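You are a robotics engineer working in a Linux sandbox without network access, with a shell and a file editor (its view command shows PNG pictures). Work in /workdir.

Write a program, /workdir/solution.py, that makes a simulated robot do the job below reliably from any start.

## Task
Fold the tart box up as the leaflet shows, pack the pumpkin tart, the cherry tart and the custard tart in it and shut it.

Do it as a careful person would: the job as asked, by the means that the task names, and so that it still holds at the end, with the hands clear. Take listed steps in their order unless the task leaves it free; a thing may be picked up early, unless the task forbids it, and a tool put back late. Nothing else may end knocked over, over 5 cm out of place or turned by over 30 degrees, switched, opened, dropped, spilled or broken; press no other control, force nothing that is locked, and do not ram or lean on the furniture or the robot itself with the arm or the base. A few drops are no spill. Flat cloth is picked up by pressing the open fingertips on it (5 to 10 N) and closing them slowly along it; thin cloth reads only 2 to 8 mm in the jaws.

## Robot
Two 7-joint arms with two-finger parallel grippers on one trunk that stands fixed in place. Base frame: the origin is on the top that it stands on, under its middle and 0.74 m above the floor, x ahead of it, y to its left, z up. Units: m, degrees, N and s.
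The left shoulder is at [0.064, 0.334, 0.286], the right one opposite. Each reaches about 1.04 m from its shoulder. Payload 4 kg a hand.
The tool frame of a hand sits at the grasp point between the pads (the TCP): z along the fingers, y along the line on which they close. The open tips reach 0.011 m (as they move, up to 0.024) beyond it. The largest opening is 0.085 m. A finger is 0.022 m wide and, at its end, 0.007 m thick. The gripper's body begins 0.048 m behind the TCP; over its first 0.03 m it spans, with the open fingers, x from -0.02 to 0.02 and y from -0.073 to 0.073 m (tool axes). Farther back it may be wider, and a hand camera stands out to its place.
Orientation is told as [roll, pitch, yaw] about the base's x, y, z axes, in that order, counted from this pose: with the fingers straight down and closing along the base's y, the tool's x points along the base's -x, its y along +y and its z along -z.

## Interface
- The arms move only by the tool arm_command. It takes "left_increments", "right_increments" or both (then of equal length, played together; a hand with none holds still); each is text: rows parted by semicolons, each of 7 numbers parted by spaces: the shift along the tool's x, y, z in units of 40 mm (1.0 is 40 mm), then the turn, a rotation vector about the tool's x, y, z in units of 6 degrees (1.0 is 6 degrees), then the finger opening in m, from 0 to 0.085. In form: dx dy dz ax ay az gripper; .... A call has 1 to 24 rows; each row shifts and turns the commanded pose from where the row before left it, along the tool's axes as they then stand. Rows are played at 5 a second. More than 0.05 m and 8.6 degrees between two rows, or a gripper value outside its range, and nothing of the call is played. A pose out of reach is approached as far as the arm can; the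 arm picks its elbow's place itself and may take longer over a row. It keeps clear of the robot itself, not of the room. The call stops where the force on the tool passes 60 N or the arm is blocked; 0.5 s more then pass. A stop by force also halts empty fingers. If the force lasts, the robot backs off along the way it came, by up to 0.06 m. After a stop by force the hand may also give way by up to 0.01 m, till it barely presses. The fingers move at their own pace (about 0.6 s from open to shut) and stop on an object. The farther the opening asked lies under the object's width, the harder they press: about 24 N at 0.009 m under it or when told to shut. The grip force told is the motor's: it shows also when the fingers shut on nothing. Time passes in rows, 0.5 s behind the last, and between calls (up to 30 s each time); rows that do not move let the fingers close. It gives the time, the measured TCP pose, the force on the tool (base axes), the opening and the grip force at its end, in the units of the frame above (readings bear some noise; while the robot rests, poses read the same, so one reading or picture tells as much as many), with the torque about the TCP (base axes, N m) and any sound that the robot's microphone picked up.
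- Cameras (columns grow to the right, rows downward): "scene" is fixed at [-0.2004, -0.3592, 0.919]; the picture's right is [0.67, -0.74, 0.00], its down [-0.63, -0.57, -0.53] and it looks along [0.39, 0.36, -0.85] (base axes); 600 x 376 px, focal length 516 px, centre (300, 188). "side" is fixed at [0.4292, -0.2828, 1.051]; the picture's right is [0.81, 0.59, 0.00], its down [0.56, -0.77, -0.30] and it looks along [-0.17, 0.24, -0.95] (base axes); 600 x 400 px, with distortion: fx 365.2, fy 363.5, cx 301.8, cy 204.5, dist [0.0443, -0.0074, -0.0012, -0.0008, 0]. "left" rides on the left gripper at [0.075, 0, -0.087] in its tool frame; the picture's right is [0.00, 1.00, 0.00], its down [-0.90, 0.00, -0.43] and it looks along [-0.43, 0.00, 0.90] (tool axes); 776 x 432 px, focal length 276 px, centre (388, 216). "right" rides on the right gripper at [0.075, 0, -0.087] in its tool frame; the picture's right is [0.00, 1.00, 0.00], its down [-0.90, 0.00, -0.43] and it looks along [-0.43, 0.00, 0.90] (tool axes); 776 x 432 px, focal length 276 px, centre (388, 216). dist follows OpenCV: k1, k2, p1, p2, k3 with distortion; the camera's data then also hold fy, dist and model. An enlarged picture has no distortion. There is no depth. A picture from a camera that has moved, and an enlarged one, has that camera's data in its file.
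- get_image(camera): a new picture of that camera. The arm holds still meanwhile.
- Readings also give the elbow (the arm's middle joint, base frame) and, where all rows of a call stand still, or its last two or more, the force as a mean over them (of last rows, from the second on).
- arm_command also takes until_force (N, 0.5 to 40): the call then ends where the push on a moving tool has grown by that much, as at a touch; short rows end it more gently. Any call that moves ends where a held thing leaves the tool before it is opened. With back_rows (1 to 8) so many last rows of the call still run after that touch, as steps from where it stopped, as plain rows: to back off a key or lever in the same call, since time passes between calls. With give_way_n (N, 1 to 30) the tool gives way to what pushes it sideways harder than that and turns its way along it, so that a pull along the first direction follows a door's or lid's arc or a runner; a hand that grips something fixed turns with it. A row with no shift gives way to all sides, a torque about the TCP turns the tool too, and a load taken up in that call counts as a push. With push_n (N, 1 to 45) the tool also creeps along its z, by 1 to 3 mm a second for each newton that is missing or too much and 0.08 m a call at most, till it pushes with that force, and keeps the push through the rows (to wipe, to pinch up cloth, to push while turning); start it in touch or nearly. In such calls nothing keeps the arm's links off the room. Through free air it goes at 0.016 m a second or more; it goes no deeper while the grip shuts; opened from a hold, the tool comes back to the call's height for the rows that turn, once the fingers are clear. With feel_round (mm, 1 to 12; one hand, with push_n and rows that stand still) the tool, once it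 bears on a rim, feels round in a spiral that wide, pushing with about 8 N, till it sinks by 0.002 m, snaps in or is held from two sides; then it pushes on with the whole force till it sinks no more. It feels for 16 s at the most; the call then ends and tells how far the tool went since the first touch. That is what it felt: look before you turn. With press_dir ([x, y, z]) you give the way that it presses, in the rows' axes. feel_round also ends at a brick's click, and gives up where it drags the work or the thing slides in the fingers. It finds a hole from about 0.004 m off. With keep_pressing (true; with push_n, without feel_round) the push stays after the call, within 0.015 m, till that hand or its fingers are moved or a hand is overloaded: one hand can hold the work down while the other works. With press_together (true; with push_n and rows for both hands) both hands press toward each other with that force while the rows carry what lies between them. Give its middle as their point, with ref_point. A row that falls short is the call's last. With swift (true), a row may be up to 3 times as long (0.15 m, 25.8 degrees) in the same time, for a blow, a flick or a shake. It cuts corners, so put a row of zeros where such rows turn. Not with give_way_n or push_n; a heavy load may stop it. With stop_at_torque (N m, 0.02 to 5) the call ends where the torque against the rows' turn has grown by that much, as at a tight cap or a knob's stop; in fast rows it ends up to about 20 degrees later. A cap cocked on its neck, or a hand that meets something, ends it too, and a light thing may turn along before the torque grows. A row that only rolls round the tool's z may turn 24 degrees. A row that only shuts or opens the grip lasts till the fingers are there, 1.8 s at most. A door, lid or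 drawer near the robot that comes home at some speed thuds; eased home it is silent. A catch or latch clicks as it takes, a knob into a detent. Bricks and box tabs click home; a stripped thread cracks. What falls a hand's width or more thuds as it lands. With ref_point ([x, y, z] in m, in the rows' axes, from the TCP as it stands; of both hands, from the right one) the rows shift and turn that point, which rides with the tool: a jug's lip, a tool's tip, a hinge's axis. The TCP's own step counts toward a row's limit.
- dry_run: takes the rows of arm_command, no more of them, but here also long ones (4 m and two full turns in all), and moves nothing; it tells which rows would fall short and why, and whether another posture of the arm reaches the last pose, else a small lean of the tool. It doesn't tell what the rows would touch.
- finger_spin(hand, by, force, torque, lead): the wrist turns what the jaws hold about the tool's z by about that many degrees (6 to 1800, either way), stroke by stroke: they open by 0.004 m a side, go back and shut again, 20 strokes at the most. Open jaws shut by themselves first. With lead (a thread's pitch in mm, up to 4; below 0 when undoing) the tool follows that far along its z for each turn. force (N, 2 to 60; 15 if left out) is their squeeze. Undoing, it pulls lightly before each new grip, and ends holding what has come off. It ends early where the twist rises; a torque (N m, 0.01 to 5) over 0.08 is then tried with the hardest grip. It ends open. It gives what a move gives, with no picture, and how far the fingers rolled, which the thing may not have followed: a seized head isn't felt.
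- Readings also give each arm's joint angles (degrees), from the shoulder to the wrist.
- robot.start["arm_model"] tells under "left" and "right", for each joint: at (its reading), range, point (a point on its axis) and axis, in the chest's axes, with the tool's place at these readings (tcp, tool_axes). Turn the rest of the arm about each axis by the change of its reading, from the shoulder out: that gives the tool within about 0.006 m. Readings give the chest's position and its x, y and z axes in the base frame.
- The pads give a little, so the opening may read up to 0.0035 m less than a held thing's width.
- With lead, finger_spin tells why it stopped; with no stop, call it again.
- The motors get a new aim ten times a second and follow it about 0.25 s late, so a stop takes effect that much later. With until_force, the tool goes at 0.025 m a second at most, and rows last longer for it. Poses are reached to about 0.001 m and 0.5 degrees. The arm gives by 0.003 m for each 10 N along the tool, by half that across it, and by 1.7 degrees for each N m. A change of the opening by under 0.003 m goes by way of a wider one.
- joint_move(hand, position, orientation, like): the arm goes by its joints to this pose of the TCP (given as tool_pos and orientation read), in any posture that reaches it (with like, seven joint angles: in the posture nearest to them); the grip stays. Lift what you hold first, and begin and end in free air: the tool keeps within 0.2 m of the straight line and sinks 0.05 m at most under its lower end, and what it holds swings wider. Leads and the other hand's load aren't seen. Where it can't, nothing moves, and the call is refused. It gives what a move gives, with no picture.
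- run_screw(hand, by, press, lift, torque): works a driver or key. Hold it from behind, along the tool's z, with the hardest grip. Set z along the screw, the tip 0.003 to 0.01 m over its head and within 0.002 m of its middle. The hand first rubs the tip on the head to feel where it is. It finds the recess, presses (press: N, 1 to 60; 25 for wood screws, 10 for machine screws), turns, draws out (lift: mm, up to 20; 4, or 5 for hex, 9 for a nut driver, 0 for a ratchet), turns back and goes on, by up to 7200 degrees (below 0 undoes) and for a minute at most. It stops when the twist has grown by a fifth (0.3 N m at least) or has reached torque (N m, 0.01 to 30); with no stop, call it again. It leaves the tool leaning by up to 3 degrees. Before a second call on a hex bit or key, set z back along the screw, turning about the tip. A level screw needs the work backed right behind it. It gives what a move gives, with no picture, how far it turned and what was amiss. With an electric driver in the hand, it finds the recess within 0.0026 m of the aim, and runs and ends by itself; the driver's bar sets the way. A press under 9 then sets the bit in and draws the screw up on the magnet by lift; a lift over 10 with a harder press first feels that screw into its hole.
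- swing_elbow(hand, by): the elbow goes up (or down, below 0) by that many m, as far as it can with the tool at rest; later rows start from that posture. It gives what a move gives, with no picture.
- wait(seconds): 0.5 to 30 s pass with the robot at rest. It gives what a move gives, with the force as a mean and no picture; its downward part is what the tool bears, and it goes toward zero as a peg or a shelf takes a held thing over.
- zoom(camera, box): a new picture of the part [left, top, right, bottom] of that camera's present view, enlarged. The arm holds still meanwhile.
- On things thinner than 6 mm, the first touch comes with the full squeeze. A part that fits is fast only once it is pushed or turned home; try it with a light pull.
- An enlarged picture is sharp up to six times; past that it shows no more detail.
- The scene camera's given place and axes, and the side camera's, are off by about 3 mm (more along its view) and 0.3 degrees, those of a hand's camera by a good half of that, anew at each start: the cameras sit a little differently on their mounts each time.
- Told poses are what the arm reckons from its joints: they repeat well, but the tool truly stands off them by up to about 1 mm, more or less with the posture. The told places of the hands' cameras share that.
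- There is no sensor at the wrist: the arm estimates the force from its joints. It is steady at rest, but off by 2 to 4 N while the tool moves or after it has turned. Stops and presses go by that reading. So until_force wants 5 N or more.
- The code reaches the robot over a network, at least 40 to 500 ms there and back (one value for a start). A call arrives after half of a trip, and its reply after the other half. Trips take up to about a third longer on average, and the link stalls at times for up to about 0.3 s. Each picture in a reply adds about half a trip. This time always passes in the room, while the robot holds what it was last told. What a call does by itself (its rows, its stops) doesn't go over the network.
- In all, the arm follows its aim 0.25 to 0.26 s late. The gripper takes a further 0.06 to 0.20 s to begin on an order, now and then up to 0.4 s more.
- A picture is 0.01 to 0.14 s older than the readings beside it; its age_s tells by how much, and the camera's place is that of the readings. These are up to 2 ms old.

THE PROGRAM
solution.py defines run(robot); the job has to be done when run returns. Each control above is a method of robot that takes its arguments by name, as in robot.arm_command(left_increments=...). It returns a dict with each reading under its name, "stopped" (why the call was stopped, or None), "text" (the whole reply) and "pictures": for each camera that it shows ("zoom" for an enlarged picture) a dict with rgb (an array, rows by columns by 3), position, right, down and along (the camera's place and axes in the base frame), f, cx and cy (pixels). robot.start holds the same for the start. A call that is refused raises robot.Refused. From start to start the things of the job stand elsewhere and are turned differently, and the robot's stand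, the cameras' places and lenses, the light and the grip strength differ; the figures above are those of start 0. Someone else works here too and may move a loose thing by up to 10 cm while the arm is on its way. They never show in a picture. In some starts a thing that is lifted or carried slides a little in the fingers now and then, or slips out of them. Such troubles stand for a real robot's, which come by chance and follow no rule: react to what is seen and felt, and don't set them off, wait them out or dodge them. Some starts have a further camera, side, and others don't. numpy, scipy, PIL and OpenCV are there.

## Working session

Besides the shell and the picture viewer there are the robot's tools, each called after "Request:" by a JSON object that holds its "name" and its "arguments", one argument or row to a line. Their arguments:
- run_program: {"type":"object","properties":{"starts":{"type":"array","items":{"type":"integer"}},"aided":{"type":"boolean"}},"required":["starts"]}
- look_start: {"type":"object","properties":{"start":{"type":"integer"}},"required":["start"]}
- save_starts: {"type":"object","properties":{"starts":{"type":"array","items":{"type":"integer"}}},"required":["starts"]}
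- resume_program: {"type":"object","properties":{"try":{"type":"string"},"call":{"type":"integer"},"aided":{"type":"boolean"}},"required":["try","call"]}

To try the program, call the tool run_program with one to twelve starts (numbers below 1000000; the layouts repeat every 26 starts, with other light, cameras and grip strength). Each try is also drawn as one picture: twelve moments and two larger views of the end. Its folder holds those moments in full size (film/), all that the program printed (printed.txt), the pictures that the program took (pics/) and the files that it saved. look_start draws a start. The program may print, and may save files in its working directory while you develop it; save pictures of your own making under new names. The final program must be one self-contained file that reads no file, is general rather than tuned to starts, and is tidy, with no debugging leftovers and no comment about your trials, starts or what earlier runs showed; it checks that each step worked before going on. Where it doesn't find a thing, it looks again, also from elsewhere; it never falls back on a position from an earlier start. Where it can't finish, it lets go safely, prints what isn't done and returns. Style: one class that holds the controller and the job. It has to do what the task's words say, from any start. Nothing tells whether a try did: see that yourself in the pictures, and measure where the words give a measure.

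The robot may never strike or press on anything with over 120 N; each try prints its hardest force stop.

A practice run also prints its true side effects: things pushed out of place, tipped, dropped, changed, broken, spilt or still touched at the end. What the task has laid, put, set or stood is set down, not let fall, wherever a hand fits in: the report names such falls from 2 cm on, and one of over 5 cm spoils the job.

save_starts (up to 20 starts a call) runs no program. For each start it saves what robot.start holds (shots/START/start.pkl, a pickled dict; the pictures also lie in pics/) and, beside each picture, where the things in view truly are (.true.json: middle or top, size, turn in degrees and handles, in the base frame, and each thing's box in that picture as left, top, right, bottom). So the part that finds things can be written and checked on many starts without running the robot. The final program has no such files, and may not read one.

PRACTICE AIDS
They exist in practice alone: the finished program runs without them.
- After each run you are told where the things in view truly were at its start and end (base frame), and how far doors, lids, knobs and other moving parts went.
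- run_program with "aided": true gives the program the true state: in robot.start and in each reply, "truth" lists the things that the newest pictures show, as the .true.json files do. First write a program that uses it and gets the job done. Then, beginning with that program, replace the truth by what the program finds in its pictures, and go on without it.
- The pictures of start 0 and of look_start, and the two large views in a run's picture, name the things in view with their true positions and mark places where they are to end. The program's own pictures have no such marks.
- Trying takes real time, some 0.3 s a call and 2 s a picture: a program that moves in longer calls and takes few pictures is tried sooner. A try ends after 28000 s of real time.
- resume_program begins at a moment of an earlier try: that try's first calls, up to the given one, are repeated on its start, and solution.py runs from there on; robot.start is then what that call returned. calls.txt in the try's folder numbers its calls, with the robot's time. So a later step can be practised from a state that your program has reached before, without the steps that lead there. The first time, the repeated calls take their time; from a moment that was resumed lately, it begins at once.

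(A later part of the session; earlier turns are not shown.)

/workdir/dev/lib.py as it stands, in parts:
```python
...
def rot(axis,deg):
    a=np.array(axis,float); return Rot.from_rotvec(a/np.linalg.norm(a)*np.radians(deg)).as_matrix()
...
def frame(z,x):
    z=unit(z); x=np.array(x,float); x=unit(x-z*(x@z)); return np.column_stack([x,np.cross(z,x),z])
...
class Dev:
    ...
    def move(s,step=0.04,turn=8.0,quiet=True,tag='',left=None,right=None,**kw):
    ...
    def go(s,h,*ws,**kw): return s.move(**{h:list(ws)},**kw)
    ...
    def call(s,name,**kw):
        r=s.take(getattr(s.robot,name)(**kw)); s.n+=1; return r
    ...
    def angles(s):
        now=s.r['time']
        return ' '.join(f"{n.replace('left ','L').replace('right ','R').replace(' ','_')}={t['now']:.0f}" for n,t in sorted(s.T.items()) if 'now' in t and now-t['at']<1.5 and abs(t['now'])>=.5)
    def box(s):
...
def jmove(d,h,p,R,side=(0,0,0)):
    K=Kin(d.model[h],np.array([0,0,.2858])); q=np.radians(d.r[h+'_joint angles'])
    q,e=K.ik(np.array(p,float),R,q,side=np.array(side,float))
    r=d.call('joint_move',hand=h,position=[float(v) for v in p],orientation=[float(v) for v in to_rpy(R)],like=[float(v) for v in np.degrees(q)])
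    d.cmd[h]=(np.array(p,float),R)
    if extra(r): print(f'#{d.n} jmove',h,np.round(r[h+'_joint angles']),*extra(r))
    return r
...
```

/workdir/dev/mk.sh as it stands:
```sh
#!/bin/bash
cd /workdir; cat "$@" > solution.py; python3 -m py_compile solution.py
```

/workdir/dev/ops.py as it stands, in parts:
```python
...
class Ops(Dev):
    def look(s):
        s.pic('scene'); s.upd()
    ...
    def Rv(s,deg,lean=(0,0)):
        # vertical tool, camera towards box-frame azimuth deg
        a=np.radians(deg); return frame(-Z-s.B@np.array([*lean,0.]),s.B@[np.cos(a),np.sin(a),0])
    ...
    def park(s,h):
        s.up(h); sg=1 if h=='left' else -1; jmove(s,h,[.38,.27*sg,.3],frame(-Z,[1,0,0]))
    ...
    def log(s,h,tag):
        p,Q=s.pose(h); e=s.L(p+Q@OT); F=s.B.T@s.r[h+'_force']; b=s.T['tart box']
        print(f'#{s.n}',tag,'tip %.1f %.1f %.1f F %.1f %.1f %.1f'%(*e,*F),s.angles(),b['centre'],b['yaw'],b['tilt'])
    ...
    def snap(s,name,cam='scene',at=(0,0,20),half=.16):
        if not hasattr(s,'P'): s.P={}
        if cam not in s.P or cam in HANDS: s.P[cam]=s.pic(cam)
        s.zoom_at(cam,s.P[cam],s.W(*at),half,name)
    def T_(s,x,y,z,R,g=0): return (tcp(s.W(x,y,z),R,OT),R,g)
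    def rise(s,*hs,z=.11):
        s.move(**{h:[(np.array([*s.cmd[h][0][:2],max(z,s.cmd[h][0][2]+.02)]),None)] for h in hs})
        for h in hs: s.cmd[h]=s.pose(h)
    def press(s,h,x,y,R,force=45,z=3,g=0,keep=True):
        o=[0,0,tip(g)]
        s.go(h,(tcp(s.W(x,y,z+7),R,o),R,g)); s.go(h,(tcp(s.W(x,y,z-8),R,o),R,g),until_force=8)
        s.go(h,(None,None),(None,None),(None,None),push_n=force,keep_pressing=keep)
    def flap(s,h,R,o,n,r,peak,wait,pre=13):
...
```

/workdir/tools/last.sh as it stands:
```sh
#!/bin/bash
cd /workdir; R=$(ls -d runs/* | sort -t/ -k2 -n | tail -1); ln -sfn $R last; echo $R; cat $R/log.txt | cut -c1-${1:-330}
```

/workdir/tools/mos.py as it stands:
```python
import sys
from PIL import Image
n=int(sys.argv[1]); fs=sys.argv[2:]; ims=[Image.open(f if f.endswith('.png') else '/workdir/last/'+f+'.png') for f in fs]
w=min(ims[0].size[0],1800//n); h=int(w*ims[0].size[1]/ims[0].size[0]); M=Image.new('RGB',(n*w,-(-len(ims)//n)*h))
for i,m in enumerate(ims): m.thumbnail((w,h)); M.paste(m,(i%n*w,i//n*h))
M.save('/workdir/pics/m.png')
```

View /workdir/runs/030_start16/film.png

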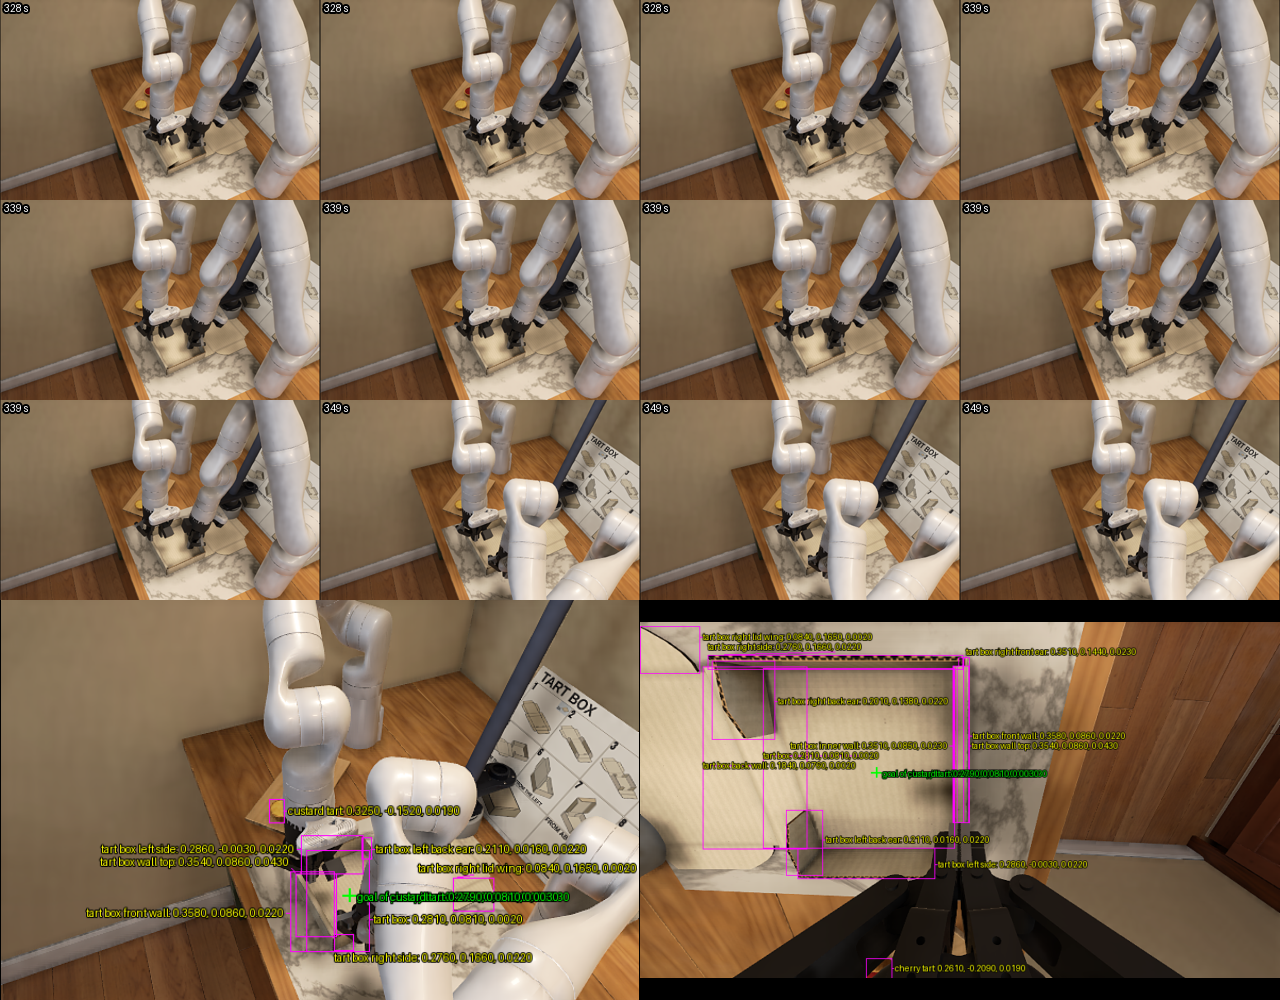

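View /workdir/pics/layouts.png

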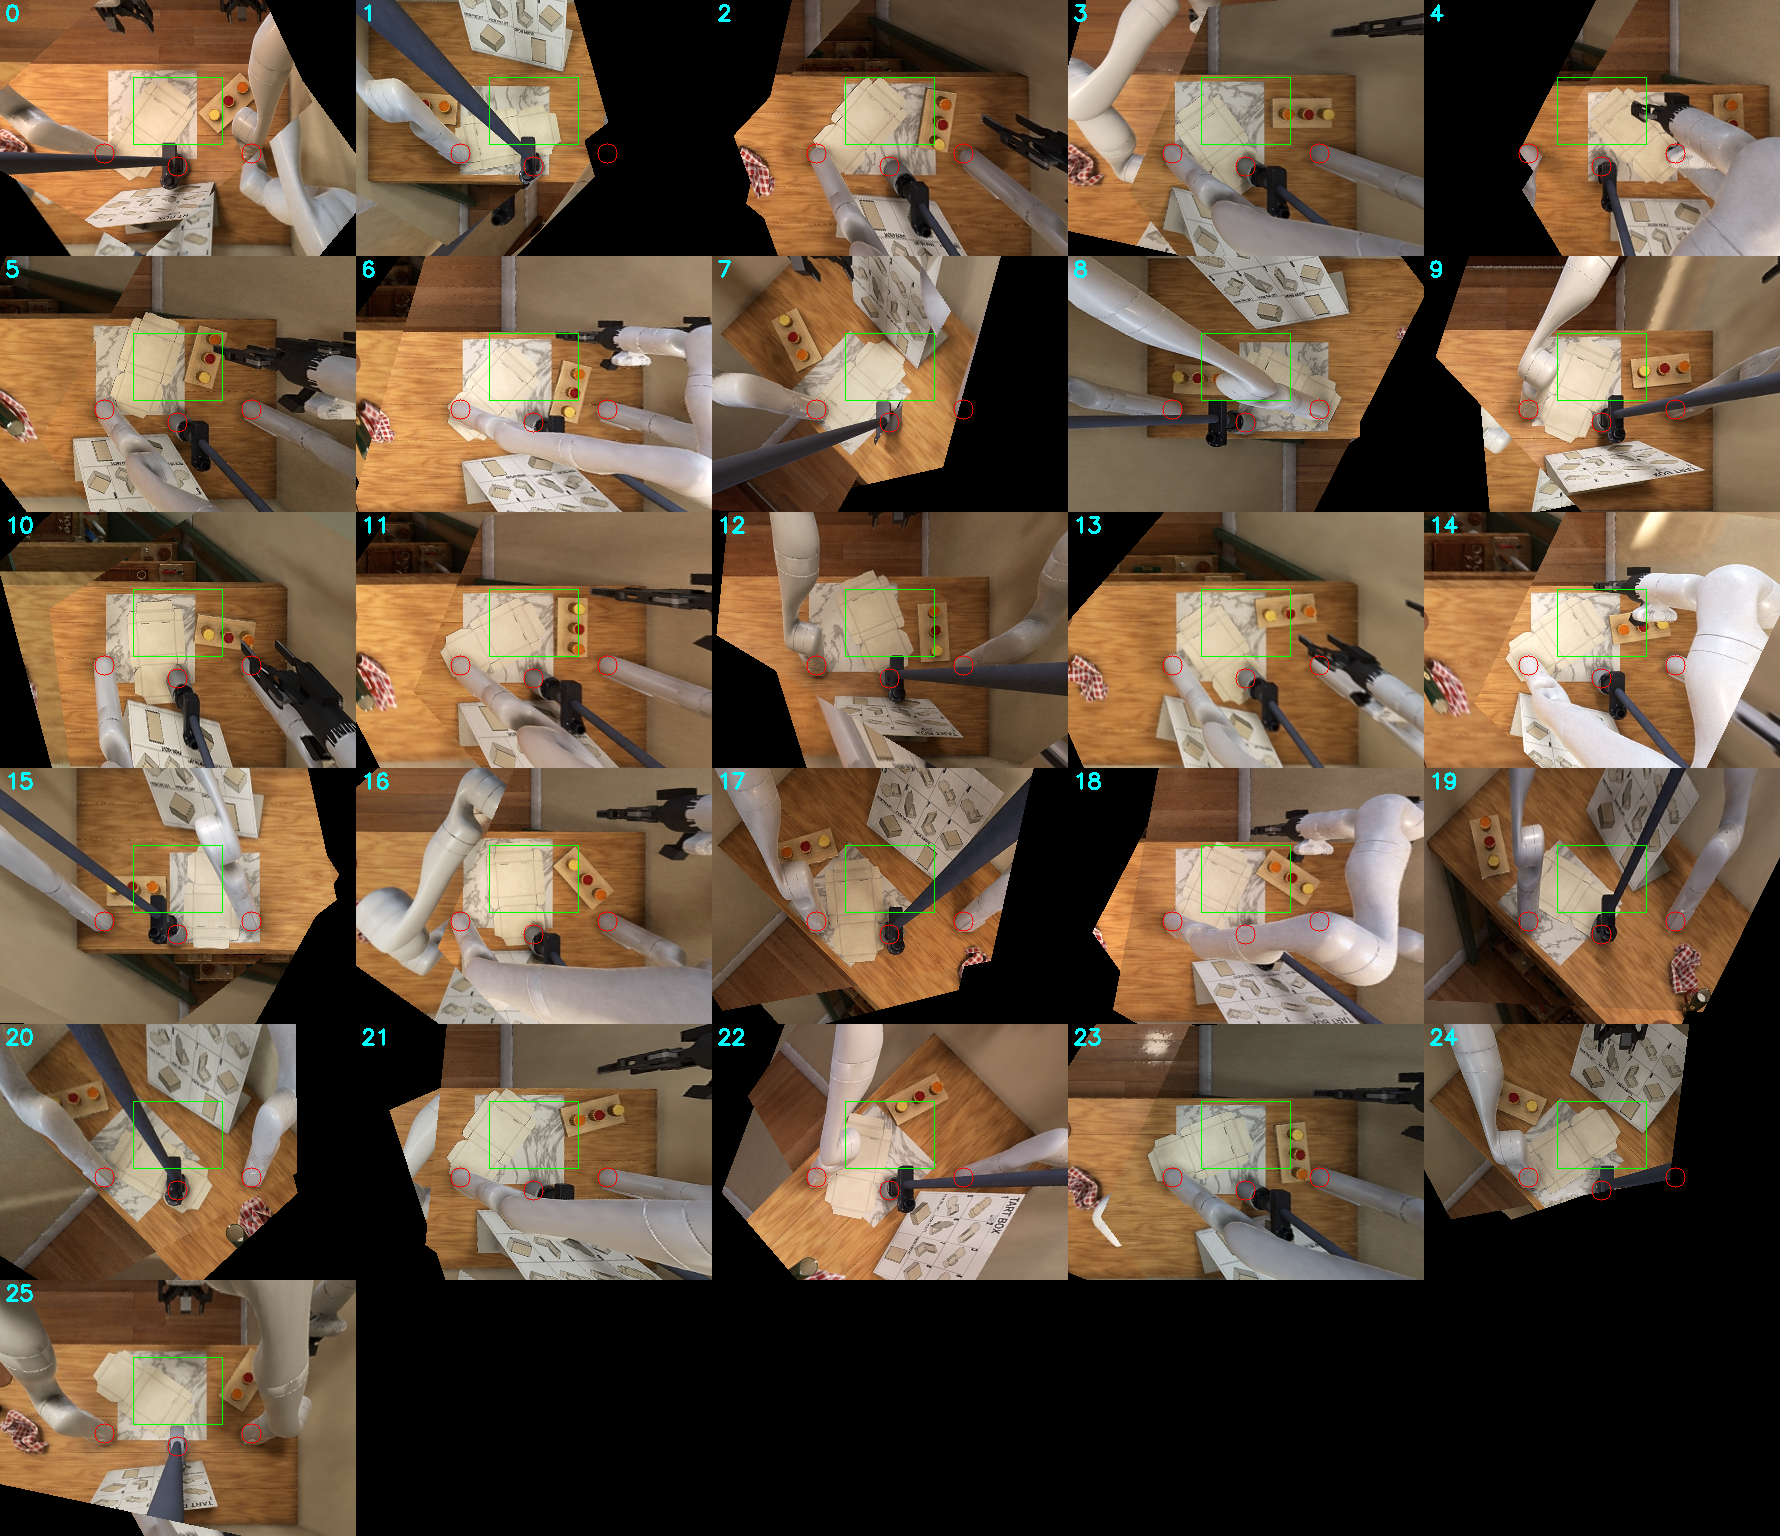

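```bash
cd /workdir; cat > dev/e13.py <<'E'
def run(robot):
    d=Ops(robot); d.look(); h='right'
    R=frame(-Z,rot(Z,150)@[1,0,0])
    d.park('left')
    d.go(h,d.T_(0,105,80,R,.085))
    d.press(h,0,105,R,16,g=.085,keep=False)
    p=d.cmd[h][0]; q=np.array([.23,.115,p[2]])
    d.go(h,(q,R),(q,rot(Z,-90)@R),(q,rot(Z,-184)@R),(np.array([.255,.095,p[2]]),None),push_n=16,step=.015,turn=8)
    d.rise(h); d.look(); d.log(h,'turned')
    A,Bk=d.Rv(0),d.Rv(180)
    d.go(h,d.T_(130,205,70,A)); jmove(d,'left',*d.T_(-35,205,90,d.Rv(180,(-.15,0)))[:2])
    d.press('left',-35,205,d.Rv(180,(-.15,0))); d.look()
    d.flap('right',A,(79.6,205),(1,0),32.7,142,12)
    d.rise('left','right',z=.09)
    d.move(right=[d.T_(35,205,70,d.Rv(0,(.15,0)))],left=[d.T_(-130,205,70,Bk)])
    d.press('right',35,205,d.Rv(0,(.15,0))); d.look()
    d.flap('left',Bk,(-79.6,205),(-1,0),32.7,142,12)
    d.rise('left','right',z=.09)
    RH=d.Rv(0,(0,-.25)); RW=d.Rv(90)
    d.move(right=[d.T_(35,205,70,d.Rv(0,(.15,0))),d.T_(0,165,70,RH)],left=[d.T_(-130,310,70,d.Rv(135)),d.T_(0,310,70,RW)])
    d.press('right',0,165,RH); d.look()
    d.flap('left',RW,(0,260.3),(0,1),32.7,142,12,14)
    d.rise('left','right',z=.11); d.snap('a',at=(0,150,20),half=.22); d.log('left','end')
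E
dev/mk.sh dev/lib.py dev/ops.py dev/e13.py
```

```text
(no output)
```

Request:
{"name": "resume_program", "arguments": {
  "try": "030_start16",
  "call": 120,
  "aided": true
}}

```text
start 16: the program crashed; ended at 377 s after 14 calls; force stops 0; side effects: none; picture: runs/031_start16/film.png
truly, at the start (base frame, m): tart box middle [0.255, 0.086, 0.002], turned 95.0 degrees; pumpkin tart middle [0.197, -0.267, 0.019], turned -48.0 degrees; tart box inside top [0.253, 0.086, 0.003], turned 95.0 degrees; cherry tart middle [0.261, -0.209, 0.019], turned -48.0 degrees; custard tart middle [0.325, -0.152, 0.019], turned -48.0 degrees; tart box inner wall middle [0.399, 0.097, 0.002], turned to 0.0 degrees (shut 90.0, open 0.0); tart box left front ear middle [0.362, -0.01, 0.002], turned to -0.0 degrees (shut 90.0, open 0.0); tart box wall top middle [0.375, 0.096, 0.002], turned to 0.0 degrees (shut 90.0, open 0.0); tart box front wall middle [0.352, 0.094, 0.002], turned to -0.0 degrees (shut 90.0, open 0.0); tart box left side middle [0.263, -0.018, 0.002], turned to 0.0 degrees (shut 90.0, open 0.0); tart box right front ear middle [0.345, 0.198, 0.002], turned to -0.0 degrees (shut 90.0, open 0.0); tart board middle [0.261, -0.209, 0.005], turned -48.0 degrees
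truly, at the end (base frame, m): tart box middle [0.329, 0.069, 0.002], turned 80.0 degrees; pumpkin tart middle [0.197, -0.267, 0.019], turned -48.0 degrees; tart box inside top [0.327, 0.069, 0.003], turned 80.0 degrees; cherry tart middle [0.261, -0.209, 0.019], turned -48.0 degrees; custard tart middle [0.325, -0.152, 0.019], turned -48.0 degrees; tart box right lid wing middle [0.155, 0.194, 0.002], turned to 0.1 degrees (shut 90.0, open 0.0); tart box lid middle [0.142, 0.1, 0.002], turned to 0.0 degrees (shut 90.0, open 0.0); tart box right back ear middle [0.263, 0.141, 0.021], turned to 81.4 degrees (shut 90.0, open 0.0); tart box lid flap middle [0.056, 0.115, 0.002], turned to 0.0 degrees (shut 90.0, open 0.0); tart box back wall middle [0.233, 0.085, 0.002], turned to -0.0 degrees (shut 90.0, open 0.0); tart box right side middle [0.343, 0.151, 0.022], turned to 91.8 degrees (shut 90.0, open 0.0); tart box left back ear middle [0.238, 0.021, 0.022], turned to 70.3 degrees (shut 90.0, open 0.0); tart box left lid wing middle [0.124, 0.007, 0.002], turned to 0.3 degrees (shut 90.0, open 0.0); tart box left side middle [0.315, -0.014, 0.022], turned to 90.4 degrees (shut 90.0, open 0.0); tart box wall top middle [0.401, 0.057, 0.043], turned to 81.5 degrees (shut 90.0, open 0.0); tart box inner wall middle [0.397, 0.057, 0.023], turned to 97.4 degrees (shut 90.0, open 0.0)
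truly, parts that move: tart box inner wall turns from 90 (shut) to 0 (open) degrees: 0 at the start, 0 to 104.2 on the way, 97.4 at the end; tart box left front ear turns from 90 (shut) to 0 (open) degrees: -0 at the start, -0 to -0 on the way, -0 at the end; tart box wall top turns from 90 (shut) to 0 (open) degrees: 0 at the start, 0 to 81.5 on the way, 81.5 at the end; tart box front wall turns from 90 (shut) to 0 (open) degrees: -0 at the start, -0 to 89.5 on the way, 89.4 at the end; tart box left side turns from 90 (shut) to 0 (open) degrees: 0 at the start, 0 to 90.4 on the way, 90.4 at the end; tart box right front ear turns from 90 (shut) to 0 (open) degrees: -0 at the start, -0 to 89.5 on the way, 89.5 at the end; tart box right back ear turns from 90 (shut) to 0 (open) degrees: 80.5 at the start, 78.3 to 131.8 on the way, 81.4 at the end; tart box back wall turns from 90 (shut) to 0 (open) degrees: 0.5 at the start, 0 to 4.6 on the way, -0 at the end
Traceback (most recent call last):
  File "solution.py", line 249, in run
    d.go(h,d.T_(130,205,70,A)); jmove(d,'left',*d.T_(-35,205,90,d.Rv(180,(-.15,0)))[:2])
                                ~~~~~^^^^^^^^^^^^^^^^^^^^^^^^^^^^^^^^^^^^^^^^^^^^^^^^^^^
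  File "solution.py", line 120, in jmove
    r=d.call('joint_move',hand=h,position=[float(v) for v in p],orientation=[float(v) for v in to_rpy(R)],like=[float(v) for v in np.degrees(q)])
  File "solution.py", line 77, in call
    r=s.take(getattr(s.robot,name)(**kw)); s.n+=1; return r
             ~~~~~~~~~~~~~~~~~~~~~^^^^^^
Refused: it found no way there; nothing moved
```

```bash
cd /workdir; tools/last.sh
```

```text
runs/031_start16
#10  stopped in row 3 (right hand): the held thing left the tool | r z=31.3 err=[  1.4  -4.3 -78.7] 0.9d F=[-3.7, -2.9, -1.9] w=85.7
#12 turned tip 12.6 79.0 84.6 F -4.1 4.3 -1.3 front_wall=89 inner_wall=97 Lback_ear=70 Lside=90 Rback_ear=81 Rfront_ear=90 Rside=92 wall_top=82 [0.329, 0.069, 0.002] 80.0 0
```

View /workdir/runs/031_start16/film.png

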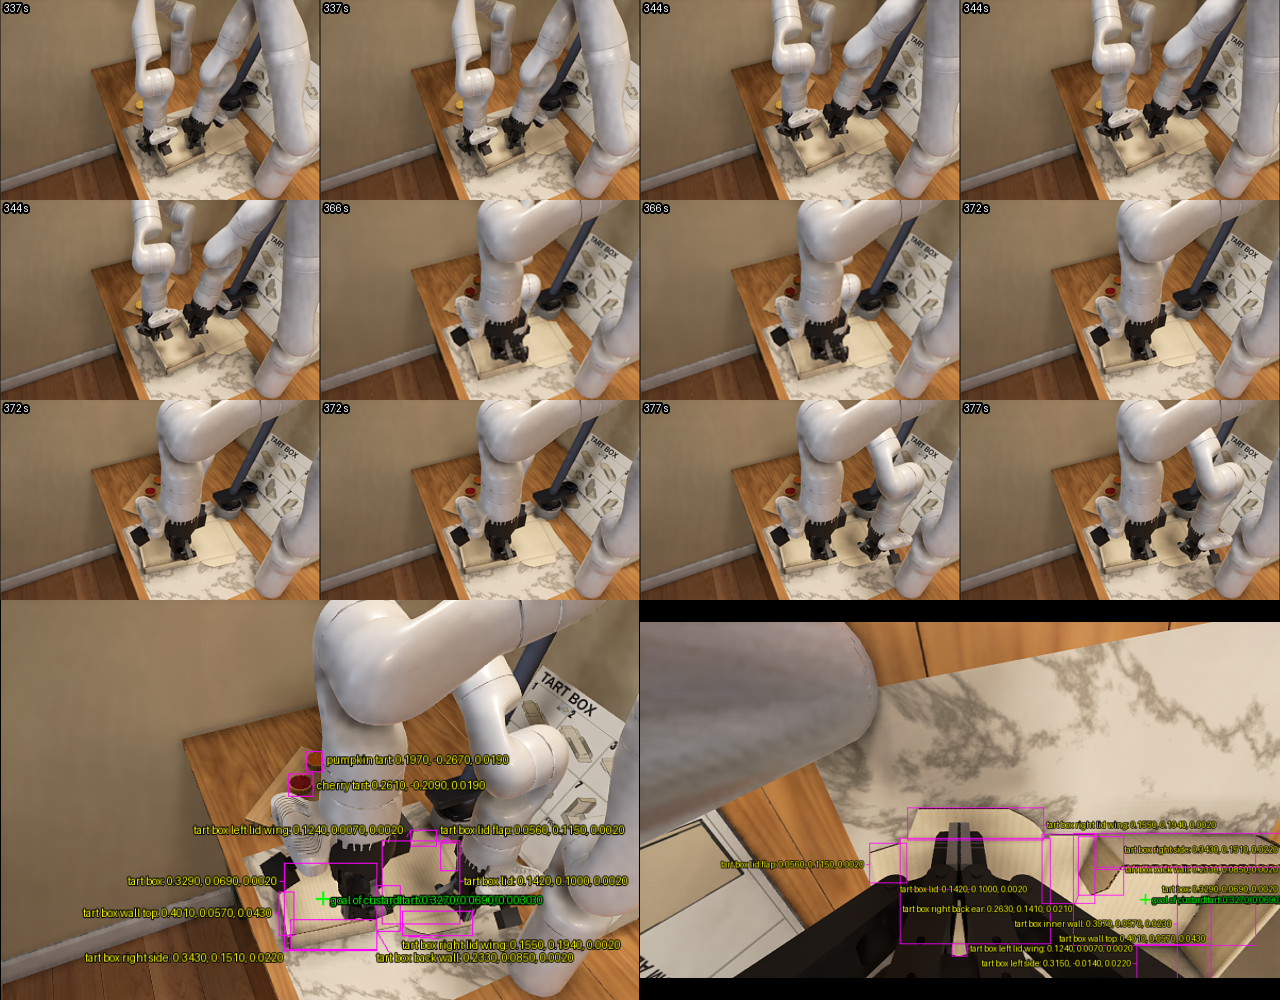

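```bash
cd /workdir
cat >> dev/ops.py <<'E'
    def carry(s,h,x,y,az,poses,z=12):
        R=s.Rv(az)
        s.go(h,s.T_(x,y,70,R,.03),s.T_(x,y,z,R,.03),(None,None,0),(None,None),(None,None),quiet=False)
        p,R=s.cmd[h]; l=s.B.T@(p-s.c); Rl=s.B.T@R; ws=[]
        y0=np.degrees(np.arctan2(s.B[1,0],s.B[0,0])); piv=np.array([0,.06,0]); c0=s.c+s.B@piv
        for c1,y1 in poses:
            c1=np.array([*c1,0]); n=int(max(abs(y1-y0)/8,np.linalg.norm(c1-c0)/.02))+1
            for t in np.arange(1,n+1)/n:
                B=rot(Z,y0+(y1-y0)*t); ws.append((c0+(c1-c0)*t+B@(l-piv),B@Rl))
            c0,y0=c1,y1
        s.go(h,*ws,quiet=False); s.go(h,(None,None,.03),(None,None),(None,None)); s.rise(h); s.look(); s.log(h,'carried')
E
cat > dev/e13.py <<'E'
def run(robot):
    d=Ops(robot); d.look(); h='right'
    d.park('left')
    d.carry(h,-84,10,90,[((.24,.115),93),((.24,.115),-90),((.18,.135),-90)])
    A,Bk=d.Rv(0),d.Rv(180)
    d.go(h,d.T_(-84,100,85,d.Rv(90)),d.T_(130,205,70,A)); jmove(d,'left',*d.T_(-35,205,90,d.Rv(180,(-.15,0)))[:2])
    d.press('left',-35,205,d.Rv(180,(-.15,0))); d.look()
    d.flap('right',A,(79.6,205),(1,0),32.7,142,12)
    d.rise('left','right',z=.09)
    d.move(right=[d.T_(35,205,70,d.Rv(0,(.15,0)))],left=[d.T_(-130,205,70,d.Rv(180,(0,.1)))])
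    d.press('right',35,205,d.Rv(0,(.15,0))); d.look()
    d.flap('left',d.Rv(180,(0,.1)),(-79.6,205),(-1,0),32.7,142,12)
    d.rise('left','right',z=.09)
    RH=d.Rv(0,(0,-.25)); RW=d.Rv(90)
    d.move(right=[d.T_(35,205,70,d.Rv(0,(.15,0))),d.T_(0,165,70,RH)],left=[d.T_(-130,310,70,d.Rv(135)),d.T_(0,310,70,RW)])
    d.press('right',0,165,RH); d.look()
    d.flap('left',RW,(0,260.3),(0,1),32.7,142,12,14)
    d.rise('left','right',z=.11); d.snap('a',at=(0,150,20),half=.22); d.log('left','end')
E
dev/mk.sh dev/lib.py dev/ops.py dev/e13.py
```

```text
(no output)
```

Request:
{"name": "resume_program", "arguments": {
  "try": "030_start16",
  "call": 120,
  "aided": true
}}

```text
start 16: the program ran to its end; ended at 482 s after 51 calls; force stops 0; side effects: none; picture: runs/032_start16/film.png
truly, at the start (base frame, m): tart box middle [0.255, 0.086, 0.002], turned 95.0 degrees; pumpkin tart middle [0.197, -0.267, 0.019], turned -48.0 degrees; tart box inside top [0.253, 0.086, 0.003], turned 95.0 degrees; cherry tart middle [0.261, -0.209, 0.019], turned -48.0 degrees; custard tart middle [0.325, -0.152, 0.019], turned -48.0 degrees; tart box inner wall middle [0.399, 0.097, 0.002], turned to 0.0 degrees (shut 90.0, open 0.0); tart box left front ear middle [0.362, -0.01, 0.002], turned to -0.0 degrees (shut 90.0, open 0.0); tart box wall top middle [0.375, 0.096, 0.002], turned to 0.0 degrees (shut 90.0, open 0.0); tart box front wall middle [0.352, 0.094, 0.002], turned to -0.0 degrees (shut 90.0, open 0.0); tart box left side middle [0.263, -0.018, 0.002], turned to 0.0 degrees (shut 90.0, open 0.0); tart box right front ear middle [0.345, 0.198, 0.002], turned to -0.0 degrees (shut 90.0, open 0.0); tart board middle [0.261, -0.209,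 0.005], turned -48.0 degrees
truly, at the end (base frame, m): tart box middle [0.122, 0.138, 0.002], turned -90.0 degrees; pumpkin tart middle [0.197, -0.267, 0.019], turned -48.0 degrees; tart box inside top [0.123, 0.138, 0.003], turned -90.0 degrees; cherry tart middle [0.261, -0.209, 0.019], turned -48.0 degrees; custard tart middle [0.325, -0.152, 0.019], turned -48.0 degrees; tart box lid middle [0.311, 0.137, 0.002], turned to 0.1 degrees (shut 90.0, open 0.0); tart box lid flap middle [0.383, 0.137, 0.018], turned to 87.6 degrees (shut 90.0, open 0.0); tart box back wall middle [0.219, 0.138, 0.002], turned to -0.2 degrees (shut 90.0, open 0.0); tart box right lid wing middle [0.313, 0.057, 0.017], turned to 87.4 degrees (shut 90.0, open 0.0); tart box left lid wing middle [0.314, 0.217, 0.017], turned to 87.9 degrees (shut 90.0, open 0.0); tart box right back ear middle [0.199, 0.076, 0.023], turned to 80.0 degrees (shut 90.0, open 0.0); tart box left back ear middle [0.196, 0.198, 0.022], turned to 87.7 degrees (shut 90.0, open 0.0); tart box right side middle [0.121, 0.054, 0.022], turned to 88.5 degrees (shut 90.0, open 0.0); tart box left side middle [0.122, 0.222, 0.022], turned to 90.0 degrees (shut 90.0, open 0.0); tart box wall top middle [0.048, 0.138, 0.043], turned to 81.5 degrees (shut 90.0, open 0.0); tart box inner wall middle [0.052, 0.138, 0.023], turned to 97.4 degrees (shut 90.0, open 0.0)
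truly, parts that move: tart box inner wall turns from 90 (shut) to 0 (open) degrees: 0 at the start, 0 to 104.2 on the way, 97.4 at the end; tart box left front ear turns from 90 (shut) to 0 (open) degrees: -0 at the start, -0 to -0 on the way, -0 at the end; tart box wall top turns from 90 (shut) to 0 (open) degrees: 0 at the start, 0 to 81.5 on the way, 81.5 at the end; tart box front wall turns from 90 (shut) to 0 (open) degrees: -0 at the start, -0 to 89.5 on the way, 89.3 at the end; tart box left side turns from 90 (shut) to 0 (open) degrees: 0 at the start, 0 to 90.2 on the way, 90 at the end; tart box right front ear turns from 90 (shut) to 0 (open) degrees: -0 at the start, -0 to 89.5 on the way, 89.5 at the end; tart box right back ear turns from 90 (shut) to 0 (open) degrees: 80.5 at the start, 80 to 80.5 on the way, 80 at the end; tart box back wall turns from 90 (shut) to 0 (open) degrees: 0.5 at the start, -0.2 to 0.7 on the way, -0.2 at the end
```

```bash
cd /workdir; tools/last.sh
```

```text
runs/032_start16
#4  | r z=36.8 err=[-0.8  0.  -0. ] 0.3d F=[4.6, 2.3, 1.8] w=2.7
#5  | r z=37.7 err=[-0.4 -0.3  0.9] 0.4d F=[-1.3, -1.7, 0.1] w=2.7
#6  | r z=37.6 err=[0.  0.6 0.8] 0.4d F=[-0.6, -3.1, 0.4] w=2.7
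#9 carried tip -83.9 12.0 87.1 F 2.3 -1.3 0.2 front_wall=89 inner_wall=97 Lback_ear=88 Lside=90 Rback_ear=80 Rfront_ear=90 Rside=88 wall_top=82 [0.118, 0.135, 0.002] -90.0 0
#18 42 tip 117.3 204.7 19.2 F 12.9 0.3 1.1 inner_wall=97 Lback_ear=88 Llid_wing=0 Lside=90 Rback_ear=80 Rlid_wing=34 Rside=88 [0.118, 0.135, 0.002] -90.0 0
#19 off tip 123.1 204.3 1.1 F 0.6 -1.1 -0.2 inner_wall=97 Lback_ear=88 Llid_wing=0 Lside=90 Rback_ear=80 Rlid_wing=12 Rside=88 [0.118, 0.135, 0.002] -90.0 0
#20 over tip 74.4 205.5 13.4 F 6.0 -0.2 2.4 inner_wall=97 Lback_ear=88 Llid_wing=1 Lside=90 Rback_ear=80 Rlid_wing=146 Rside=88 [0.118, 0.135, 0.002] -90.0 0
#21 held tip 73.6 205.6 13.7 F 4.5 0.5 1.7 inner_wall=97 Lback_ear=88 Llid_wing=1 Lside=90 Rback_ear=80 Rlid_wing=147 Rside=88 [0.119, 0.135, 0.002] -90.0 0
#22 rel tip 110.9 204.6 19.8 F 0.3 0.0 -0.3 inner_wall=97 Lback_ear=88 Llid_wing=1 Lside=90 Rback_ear=80 Rlid_wing=88 Rside=88 [0.119, 0.135, 0.002] -90.0 0
#31 42 tip -114.5 205.2 21.7 F -15.0 1.1 5.4 inner_wall=97 Lback_ear=88 Llid_wing=42 Lside=90 Rback_ear=80 Rfront_ear=90 Rlid_wing=87 Rside=88 [0.119, 0.136, 0.002] -90.0 0
#32 off tip -122.8 204.9 1.3 F 1.4 2.2 2.1 inner_wall=97 Lback_ear=88 Llid_wing=18 Lside=90 Rback_ear=80 Rfront_ear=90 Rlid_wing=87 Rside=88 [0.119, 0.136, 0.002] -90.0 0
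#33 over tip -72.5 205.7 14.2 F -3.7 1.4 3.3 inner_wall=97 Lback_ear=88 Llid_wing=146 Lside=90 Rback_ear=80 Rfront_ear=90 Rlid_wing=87 Rside=88 [0.119, 0.136, 0.002] -90.0 0
#34 held tip -71.9 205.8 14.1 F -3.7 1.7 3.7 inner_wall=97 Lback_ear=88 Llid_wing=147 Lside=90 Rback_ear=80 Rfront_ear=90 Rlid_wing=87 Rside=88 [0.119, 0.137, 0.002] -90.0 0
#35 rel tip -110.3 205.2 19.4 F 1.3 0.3 0.2 inner_wall=97 Lback_ear=88 Llid_wing=88 Lside=90 Rback_ear=80 Rfront_ear=90 Rlid_wing=87 Rside=88 [0.12, 0.137, 0.002] -90.0 0
#44 42 tip 0.6 295.0 23.5 F -1.0 9.0 0.5 inner_wall=97 Lback_ear=88 Llid_wing=88 Lside=90 lid_flap=45 Rback_ear=80 Rlid_wing=87 Rside=88 wall_top=82 [0.121, 0.138, 0.002] -90.0 0
#45 off tip -0.4 303.9 1.3 F -2.4 -0.5 -2.1 inner_wall=97 Lback_ear=88 Llid_wing=88 Lside=90 lid_flap=19 Rback_ear=80 Rlid_wing=87 Rside=88 wall_top=82 [0.121, 0.138, 0.002] -90.0 0
#46 over tip 1.1 254.1 14.8 F -2.4 2.9 1.5 inner_wall=97 Lback_ear=88 Llid_wing=88 Lside=90 lid_flap=145 Rback_ear=80 Rlid_wing=87 Rside=88 wall_top=82 [0.121, 0.138, 0.002] -90.0 0
#47 held tip 0.8 253.7 14.3 F -0.0 2.2 0.5 inner_wall=97 Lback_ear=88 Llid_wing=88 Lside=90 lid_flap=147 Rback_ear=80 Rlid_wing=87 Rside=88 wall_top=82 [0.121, 0.139, 0.002] -90.0 0
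#48 rel tip -0.2 290.9 19.6 F -1.1 -1.6 -0.5 inner_wall=97 Lback_ear=88 Llid_wing=88 Lside=90 lid_flap=88 Rback_ear=80 Rlid_wing=87 Rside=88 wall_top=82 [0.121, 0.139, 0.002] -90.0 0
#51 end tip -0.2 291.1 85.7 F -0.1 -1.1 0.0 inner_wall=97 Lback_ear=88 Llid_wing=88 Lside=90 lid_flap=88 Rback_ear=80 Rlid_wing=87 Rside=88 wall_top=82 [0.122, 0.138, 0.002] -90.0 0
```

```bash
cd /workdir
cat > dev/e14.py <<'E'
def corner(a,b,L=144.4):
    a,b=np.radians([a,a+b]); return 76.5+40.9*np.cos(a)+L*np.cos(b),1.5+40.9*np.sin(a)+L*np.sin(b)
def run(robot):
    d=Ops(robot); d.look(); h='right'
    d.park('left')
    d.go(h,d.T_(84,10,85,d.Rv(90)))
    d.carry(h,84,10,90,[((.25,.12),-90),((.29,.115),-10)])
    RH=d.Rv(0,(0,-.5)); RW=d.Rv(90)
    d.go(h,d.T_(0,-25,70,RH)); d.press(h,0,-25,RH,30); d.look()
    h='left'
    def at(y,z): return d.T_(0,y+11,z,RW)
    jmove(d,h,*at(270,70)[:2]); d.go(h,at(270,3)); d.log(h,'down')
    d.go(h,at(262,1),at(257,1),at(257,1)); d.log(h,'pre')
    for a,b,pre,low in ((5,4,5,0),(12,10,4,2),(22,14,3,6),(31,16,2,10),(40,18,2,14),(50,20,2,18),(60,22,2,18),(70,24,2,18),(80,26,0,18),(88,35,-8,18)):
        y,z=corner(a,b); d.go(h,at(y-pre,z-low-1),step=.012); d.log(h,'lid %d %d'%(a,b))
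    d.snap('a',at=(0,50,80),half=.22)
    d.call('wait',seconds=10); d.log(h,'held')
    d.go(h,at(y+30,z-10),at(140,z-10),at(160,z+40)); d.log(h,'rel')
    d.snap('b',at=(0,50,80),half=.22)
E
dev/mk.sh dev/lib.py dev/ops.py dev/e14.py; tail -3 runs/032_start16/calls.txt
```

```text
169 480.2 s arm_command
170 480.8 s get_image
171 481.5 s zoom
```

Request:
{"name": "resume_program", "arguments": {
  "try": "032_start16",
  "call": 170,
  "aided": true
}}

```text
start 16: the program ran to its end; ended at 549 s after 32 calls; force stops 0; side effects: tart box roll is still touched; picture: runs/033_start16/film.png
truly, at the start (base frame, m): tart box middle [0.255, 0.086, 0.002], turned 95.0 degrees; pumpkin tart middle [0.197, -0.267, 0.019], turned -48.0 degrees; tart box inside top [0.253, 0.086, 0.003], turned 95.0 degrees; cherry tart middle [0.261, -0.209, 0.019], turned -48.0 degrees; custard tart middle [0.325, -0.152, 0.019], turned -48.0 degrees; tart box inner wall middle [0.399, 0.097, 0.002], turned to 0.0 degrees (shut 90.0, open 0.0); tart box left front ear middle [0.362, -0.01, 0.002], turned to -0.0 degrees (shut 90.0, open 0.0); tart box wall top middle [0.375, 0.096, 0.002], turned to 0.0 degrees (shut 90.0, open 0.0); tart box front wall middle [0.352, 0.094, 0.002], turned to -0.0 degrees (shut 90.0, open 0.0); tart box left side middle [0.263, -0.018, 0.002], turned to 0.0 degrees (shut 90.0, open 0.0); tart box right front ear middle [0.345, 0.198, 0.002], turned to -0.0 degrees (shut 90.0, open 0.0); tart board middle [0.261, -0.209, 0.005], turned -48.0 degrees
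truly, at the end (base frame, m): tart box middle [0.28, 0.056, 0.002], turned -10.0 degrees; pumpkin tart middle [0.197, -0.267, 0.019], turned -48.0 degrees; tart box inside top [0.28, 0.058, 0.003], turned -10.0 degrees; cherry tart middle [0.261, -0.209, 0.019], turned -48.0 degrees; custard tart middle [0.325, -0.152, 0.019], turned -48.0 degrees; tart box inner wall middle [0.268, -0.012, 0.022], turned to 85.7 degrees (shut 90.0, open 0.0); tart box wall top middle [0.267, -0.015, 0.042], turned to 94.0 degrees (shut 90.0, open 0.0); tart box front wall middle [0.266, -0.019, 0.022], turned to 90.7 degrees (shut 90.0, open 0.0); tart box right front ear middle [0.324, -0.026, 0.022], turned to 90.5 degrees (shut 90.0, open 0.0); tart box right side middle [0.363, 0.041, 0.022], turned to 89.8 degrees (shut 90.0, open 0.0); tart box left side middle [0.197, 0.071, 0.022], turned to 89.9 degrees (shut 90.0, open 0.0); tart box left back ear middle [0.233, 0.14, 0.022], turned to 87.5 degrees (shut 90.0, open 0.0); tart box right back ear middle [0.354, 0.121, 0.022], turned to 80.0 degrees (shut 90.0, open 0.0); tart box back wall middle [0.297, 0.152, 0.002], turned to 0.0 degrees (shut 90.0, open 0.0); tart box lid flap middle [0.324, 0.304, 0.056], turned to 87.7 degrees (shut 90.0, open 0.0); tart box lid middle [0.313, 0.24, 0.021], turned to 15.9 degrees (shut 90.0, open 0.0)
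truly, parts that move: tart box inner wall turns from 90 (shut) to 0 (open) degrees: 0 at the start, 0 to 104.2 on the way, 85.7 at the end; tart box left front ear turns from 90 (shut) to 0 (open) degrees: -0 at the start, -0 to -0 on the way, -0 at the end; tart box wall top turns from 90 (shut) to 0 (open) degrees: 0 at the start, 0 to 94.1 on the way, 94 at the end; tart box front wall turns from 90 (shut) to 0 (open) degrees: -0 at the start, -0 to 90.8 on the way, 90.7 at the end; tart box left side turns from 90 (shut) to 0 (open) degrees: 0 at the start, 0 to 90.2 on the way, 89.9 at the end; tart box right front ear turns from 90 (shut) to 0 (open) degrees: -0 at the start, -0 to 90.5 on the way, 90.5 at the end; tart box right back ear turns from 90 (shut) to 0 (open) degrees: 80.5 at the start, 80 to 80.5 on the way, 80 at the end; tart box back wall turns from 90 (shut) to 0 (open) degrees: 0.5 at the start, -0.2 to 0.7 on the way, 0 at the end
```

```bash
cd /workdir; tools/last.sh | sed 's/inner_wall=9[0-9] //; s/Rfront_ear=90 //; s/wall_top=82 //'; python3 tools/mos.py 2 a b
```

```text
runs/033_start16
#5  | r z=37.1 err=[-0.3  0.9  0.3] 0.2d F=[-3.4, -0.7, -0.4] w=2.7
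#6  | r z=36.9 err=[0.1 0.3 0.1] 0.2d F=[-1.6, -1.2, 0.6] w=2.7
#9 carried tip 82.9 11.8 85.2 F -2.9 -0.7 -0.9 front_wall=89 Lback_ear=88 Lside=90 Rback_ear=80 Rlid_wing=87 Rside=90 [0.28, 0.055, 0.002] -10.0 0
#16 down tip -0.6 280.9 3.0 F -3.3 2.6 -3.3 front_wall=91 inner_wall=85 Lback_ear=88 Llid_wing=88 Lside=90 lid_flap=88 Rlid_wing=87 Rside=90 wall_top=94 [0.28, 0.055, 0.002] -10.0 0
#17 pre tip 0.4 273.3 1.5 F -3.7 15.5 -1.9 front_wall=91 inner_wall=85 Lback_ear=88 Llid_wing=88 Lside=90 lid_flap=95 Rlid_wing=87 Rside=90 wall_top=94 [0.28, 0.055, 0.002] -10.0 0
#18 lid 5 4 tip 0.5 270.7 27.5 F -5.9 13.5 0.7 front_wall=91 inner_wall=85 Lback_ear=88 Llid_wing=88 Lside=90 lid=8 lid_flap=98 Rlid_wing=87 Rside=90 wall_top=94 [0.28, 0.055, 0.002] -10.0 0
#19 lid 12 10 tip 0.6 260.8 62.4 F -2.6 11.5 1.8 front_wall=91 inner_wall=85 Lback_ear=88 Llid_wing=88 Lside=90 lid=15 lid_flap=98 Rlid_wing=87 Rside=90 wall_top=94 [0.28, 0.055, 0.001] -10.0 0
#20 lid 22 14 tip 0.5 241.4 95.4 F -2.5 6.0 0.6 front_wall=91 inner_wall=85 Lback_ear=88 Llid_wing=88 Lside=90 lid=31 lid_flap=94 Rlid_wing=87 Rside=90 wall_top=94 [0.28, 0.055, 0.002] -10.0 0
#21 lid 31 16 tip 0.5 220.2 118.0 F -1.5 5.1 0.9 front_wall=91 inner_wall=85 Lback_ear=88 Llid_wing=88 Lside=90 lid=41 lid_flap=92 Rlid_wing=87 Rside=90 wall_top=94 [0.28, 0.055, 0.002] -10.0 0
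#22 lid 40 18 tip -0.6 194.0 135.6 F -2.1 2.6 -1.8 front_wall=91 inner_wall=85 Lback_ear=88 Llid_wing=88 Lside=90 lid=50 lid_flap=91 Rlid_wing=87 Rside=90 wall_top=94 [0.28, 0.055, 0.002] -10.0 0
#23 lid 50 20 tip 0.1 161.4 149.8 F -3.0 2.9 -3.1 front_wall=91 inner_wall=85 Lback_ear=88 Lside=90 lid=16 lid_flap=88 Rback_ear=80 Rside=90 wall_top=94 [0.28, 0.055, 0.002] -10.0 0
#24 lid 60 22 tip 0.3 125.8 161.0 F -2.8 1.6 -0.1 front_wall=91 inner_wall=85 Lback_ear=88 Llid_wing=88 Lside=90 lid=16 Rback_ear=80 Rside=90 wall_top=94 [0.28, 0.055, 0.002] -10.0 0
#25 lid 70 24 tip 0.6 89.2 164.8 F -1.8 1.6 -0.9 front_wall=91 inner_wall=85 Lback_ear=88 Llid_wing=88 Lside=90 lid=16 Rback_ear=80 Rside=90 wall_top=94 [0.28, 0.056, 0.002] -10.0 0
#26 lid 80 26 tip 0.0 54.7 161.5 F -1.8 0.9 -2.0 front_wall=91 inner_wall=85 Lback_ear=88 Llid_wing=88 Lside=90 lid=16 Rback_ear=80 Rside=90 wall_top=94 [0.28, 0.056, 0.002] -10.0 0
#27 lid 88 35 tip 1.0 18.2 144.0 F -1.0 1.5 0.0 front_wall=91 inner_wall=86 Lback_ear=88 Lside=90 lid=16 Rback_ear=80 Rlid_wing=87 Rside=90 wall_top=94 [0.28, 0.056, 0.002] -10.0 0
#30 held tip 1.0 18.7 144.1 F -2.0 1.7 -1.6 front_wall=91 inner_wall=86 Lback_ear=88 Lside=90 lid=16 Rback_ear=80 Rlid_wing=87 Rside=90 wall_top=94 [0.28, 0.056, 0.002] -10.0 0
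#31 rel tip 1.1 171.6 203.5 F -3.2 2.7 -2.3 front_wall=91 inner_wall=86 Lback_ear=88 Lside=90 lid=16 lid_flap=88 Rback_ear=80 Rside=90 wall_top=94 [0.28, 0.056, 0.002] -10.0 0
```

```bash
cd /workdir; sed -n '181,188p' runs/033_start16/calls.txt
cat > dev/e14.py <<'E'
def corner(a,b,L=144.4):
    a,b=np.radians([a,a+b]); return 76.5+40.9*np.cos(a)+L*np.cos(b),1.5+40.9*np.sin(a)+L*np.sin(b)
def run(robot):
    d=Ops(robot); d.look(); h='left'
    def pin(a,b,g=0,up=0):
        y,z=corner(a,b,142.9); t=np.radians(a+b); n=np.array([-np.sin(t),np.cos(t)])
        return d.T_(0,y+n[0]*(8+up),z+n[1]*(8+up),d.Rv(0,(0,-np.tan(t))),g)
    jmove(d,h,*pin(0,0,0,60)[:2]); d.go(h,pin(0,0,.025,60),pin(0,0,.025),pin(0,0),(None,None),(None,None),quiet=False); d.log(h,'pinch')
    for ab in (((0,4),(2,10),(6,13)),((14,14),(22,14)),((30,14),(38,14))):
        d.go(h,*[pin(*x) for x in ab]); d.log(h,'lift')
    d.go(h,pin(26,10),pin(16,4),pin(16,4,.025),pin(16,4,.025),pin(16,4,.025,45)); d.log(h,'let go')
    RW=d.Rv(90)
    def at(y,z): return d.T_(0,y+11,z,RW)
    d.go(h,at(275,100),at(275,20)); d.log(h,'behind')
    for a,b,pre,low in ((12,2,0,26),(18,12,0,28),(28,15,0,28),(40,17,0,28),(52,18,0,28),(64,20,0,28),(76,22,0,28),(86,26,-8,28),(90,35,-15,25)):
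        y,z=corner(a,b); d.go(h,at(y-pre,z-low),step=.015); d.log(h,'lid %d %d'%(a,b))
    d.snap('a',at=(0,50,80),half=.22)
    d.call('wait',seconds=10); d.log(h,'held')
    d.go(h,at(y+50,z-10),at(190,z-20),at(220,z+20)); d.log(h,'rel')
    d.snap('b',at=(0,50,80),half=.22)
E
python3 - <<'E'
s=open('/workdir/dev/lib.py').read()
s=s.replace("""        return ' '.join(f"{n.replace('left ','L').replace('right ','R').replace(' ','_')}={t['now']:.0f}" for n,t in sorted(s.T.items()) if 'now' in t and now-t['at']<1.5 and abs(t['now'])>=.5)""",
"""        if not hasattr(s,'was'): s.was={}
        o=[]
        for n,t in sorted(s.T.items()):
            if 'now' in t and now-t['at']<1.5 and abs(t['now']-s.was.get(n,0))>=.9:
                s.was[n]=t['now']; o.append(f"{n.replace('left ','L').replace('right ','R').replace(' ','_')}={t['now']:.0f}")
        return ' '.join(o)""")
open('/workdir/dev/lib.py','w').write(s)
E
dev/mk.sh dev/lib.py dev/ops.py dev/e14.py
```

```text
181 504.8 s arm_command
182 506.2 s arm_command
183 507.8 s arm_command
184 508.3 s get_image
185 512.9 s joint_move
186 514.5 s arm_command
187 516.0 s arm_command
188 517.6 s arm_command
```

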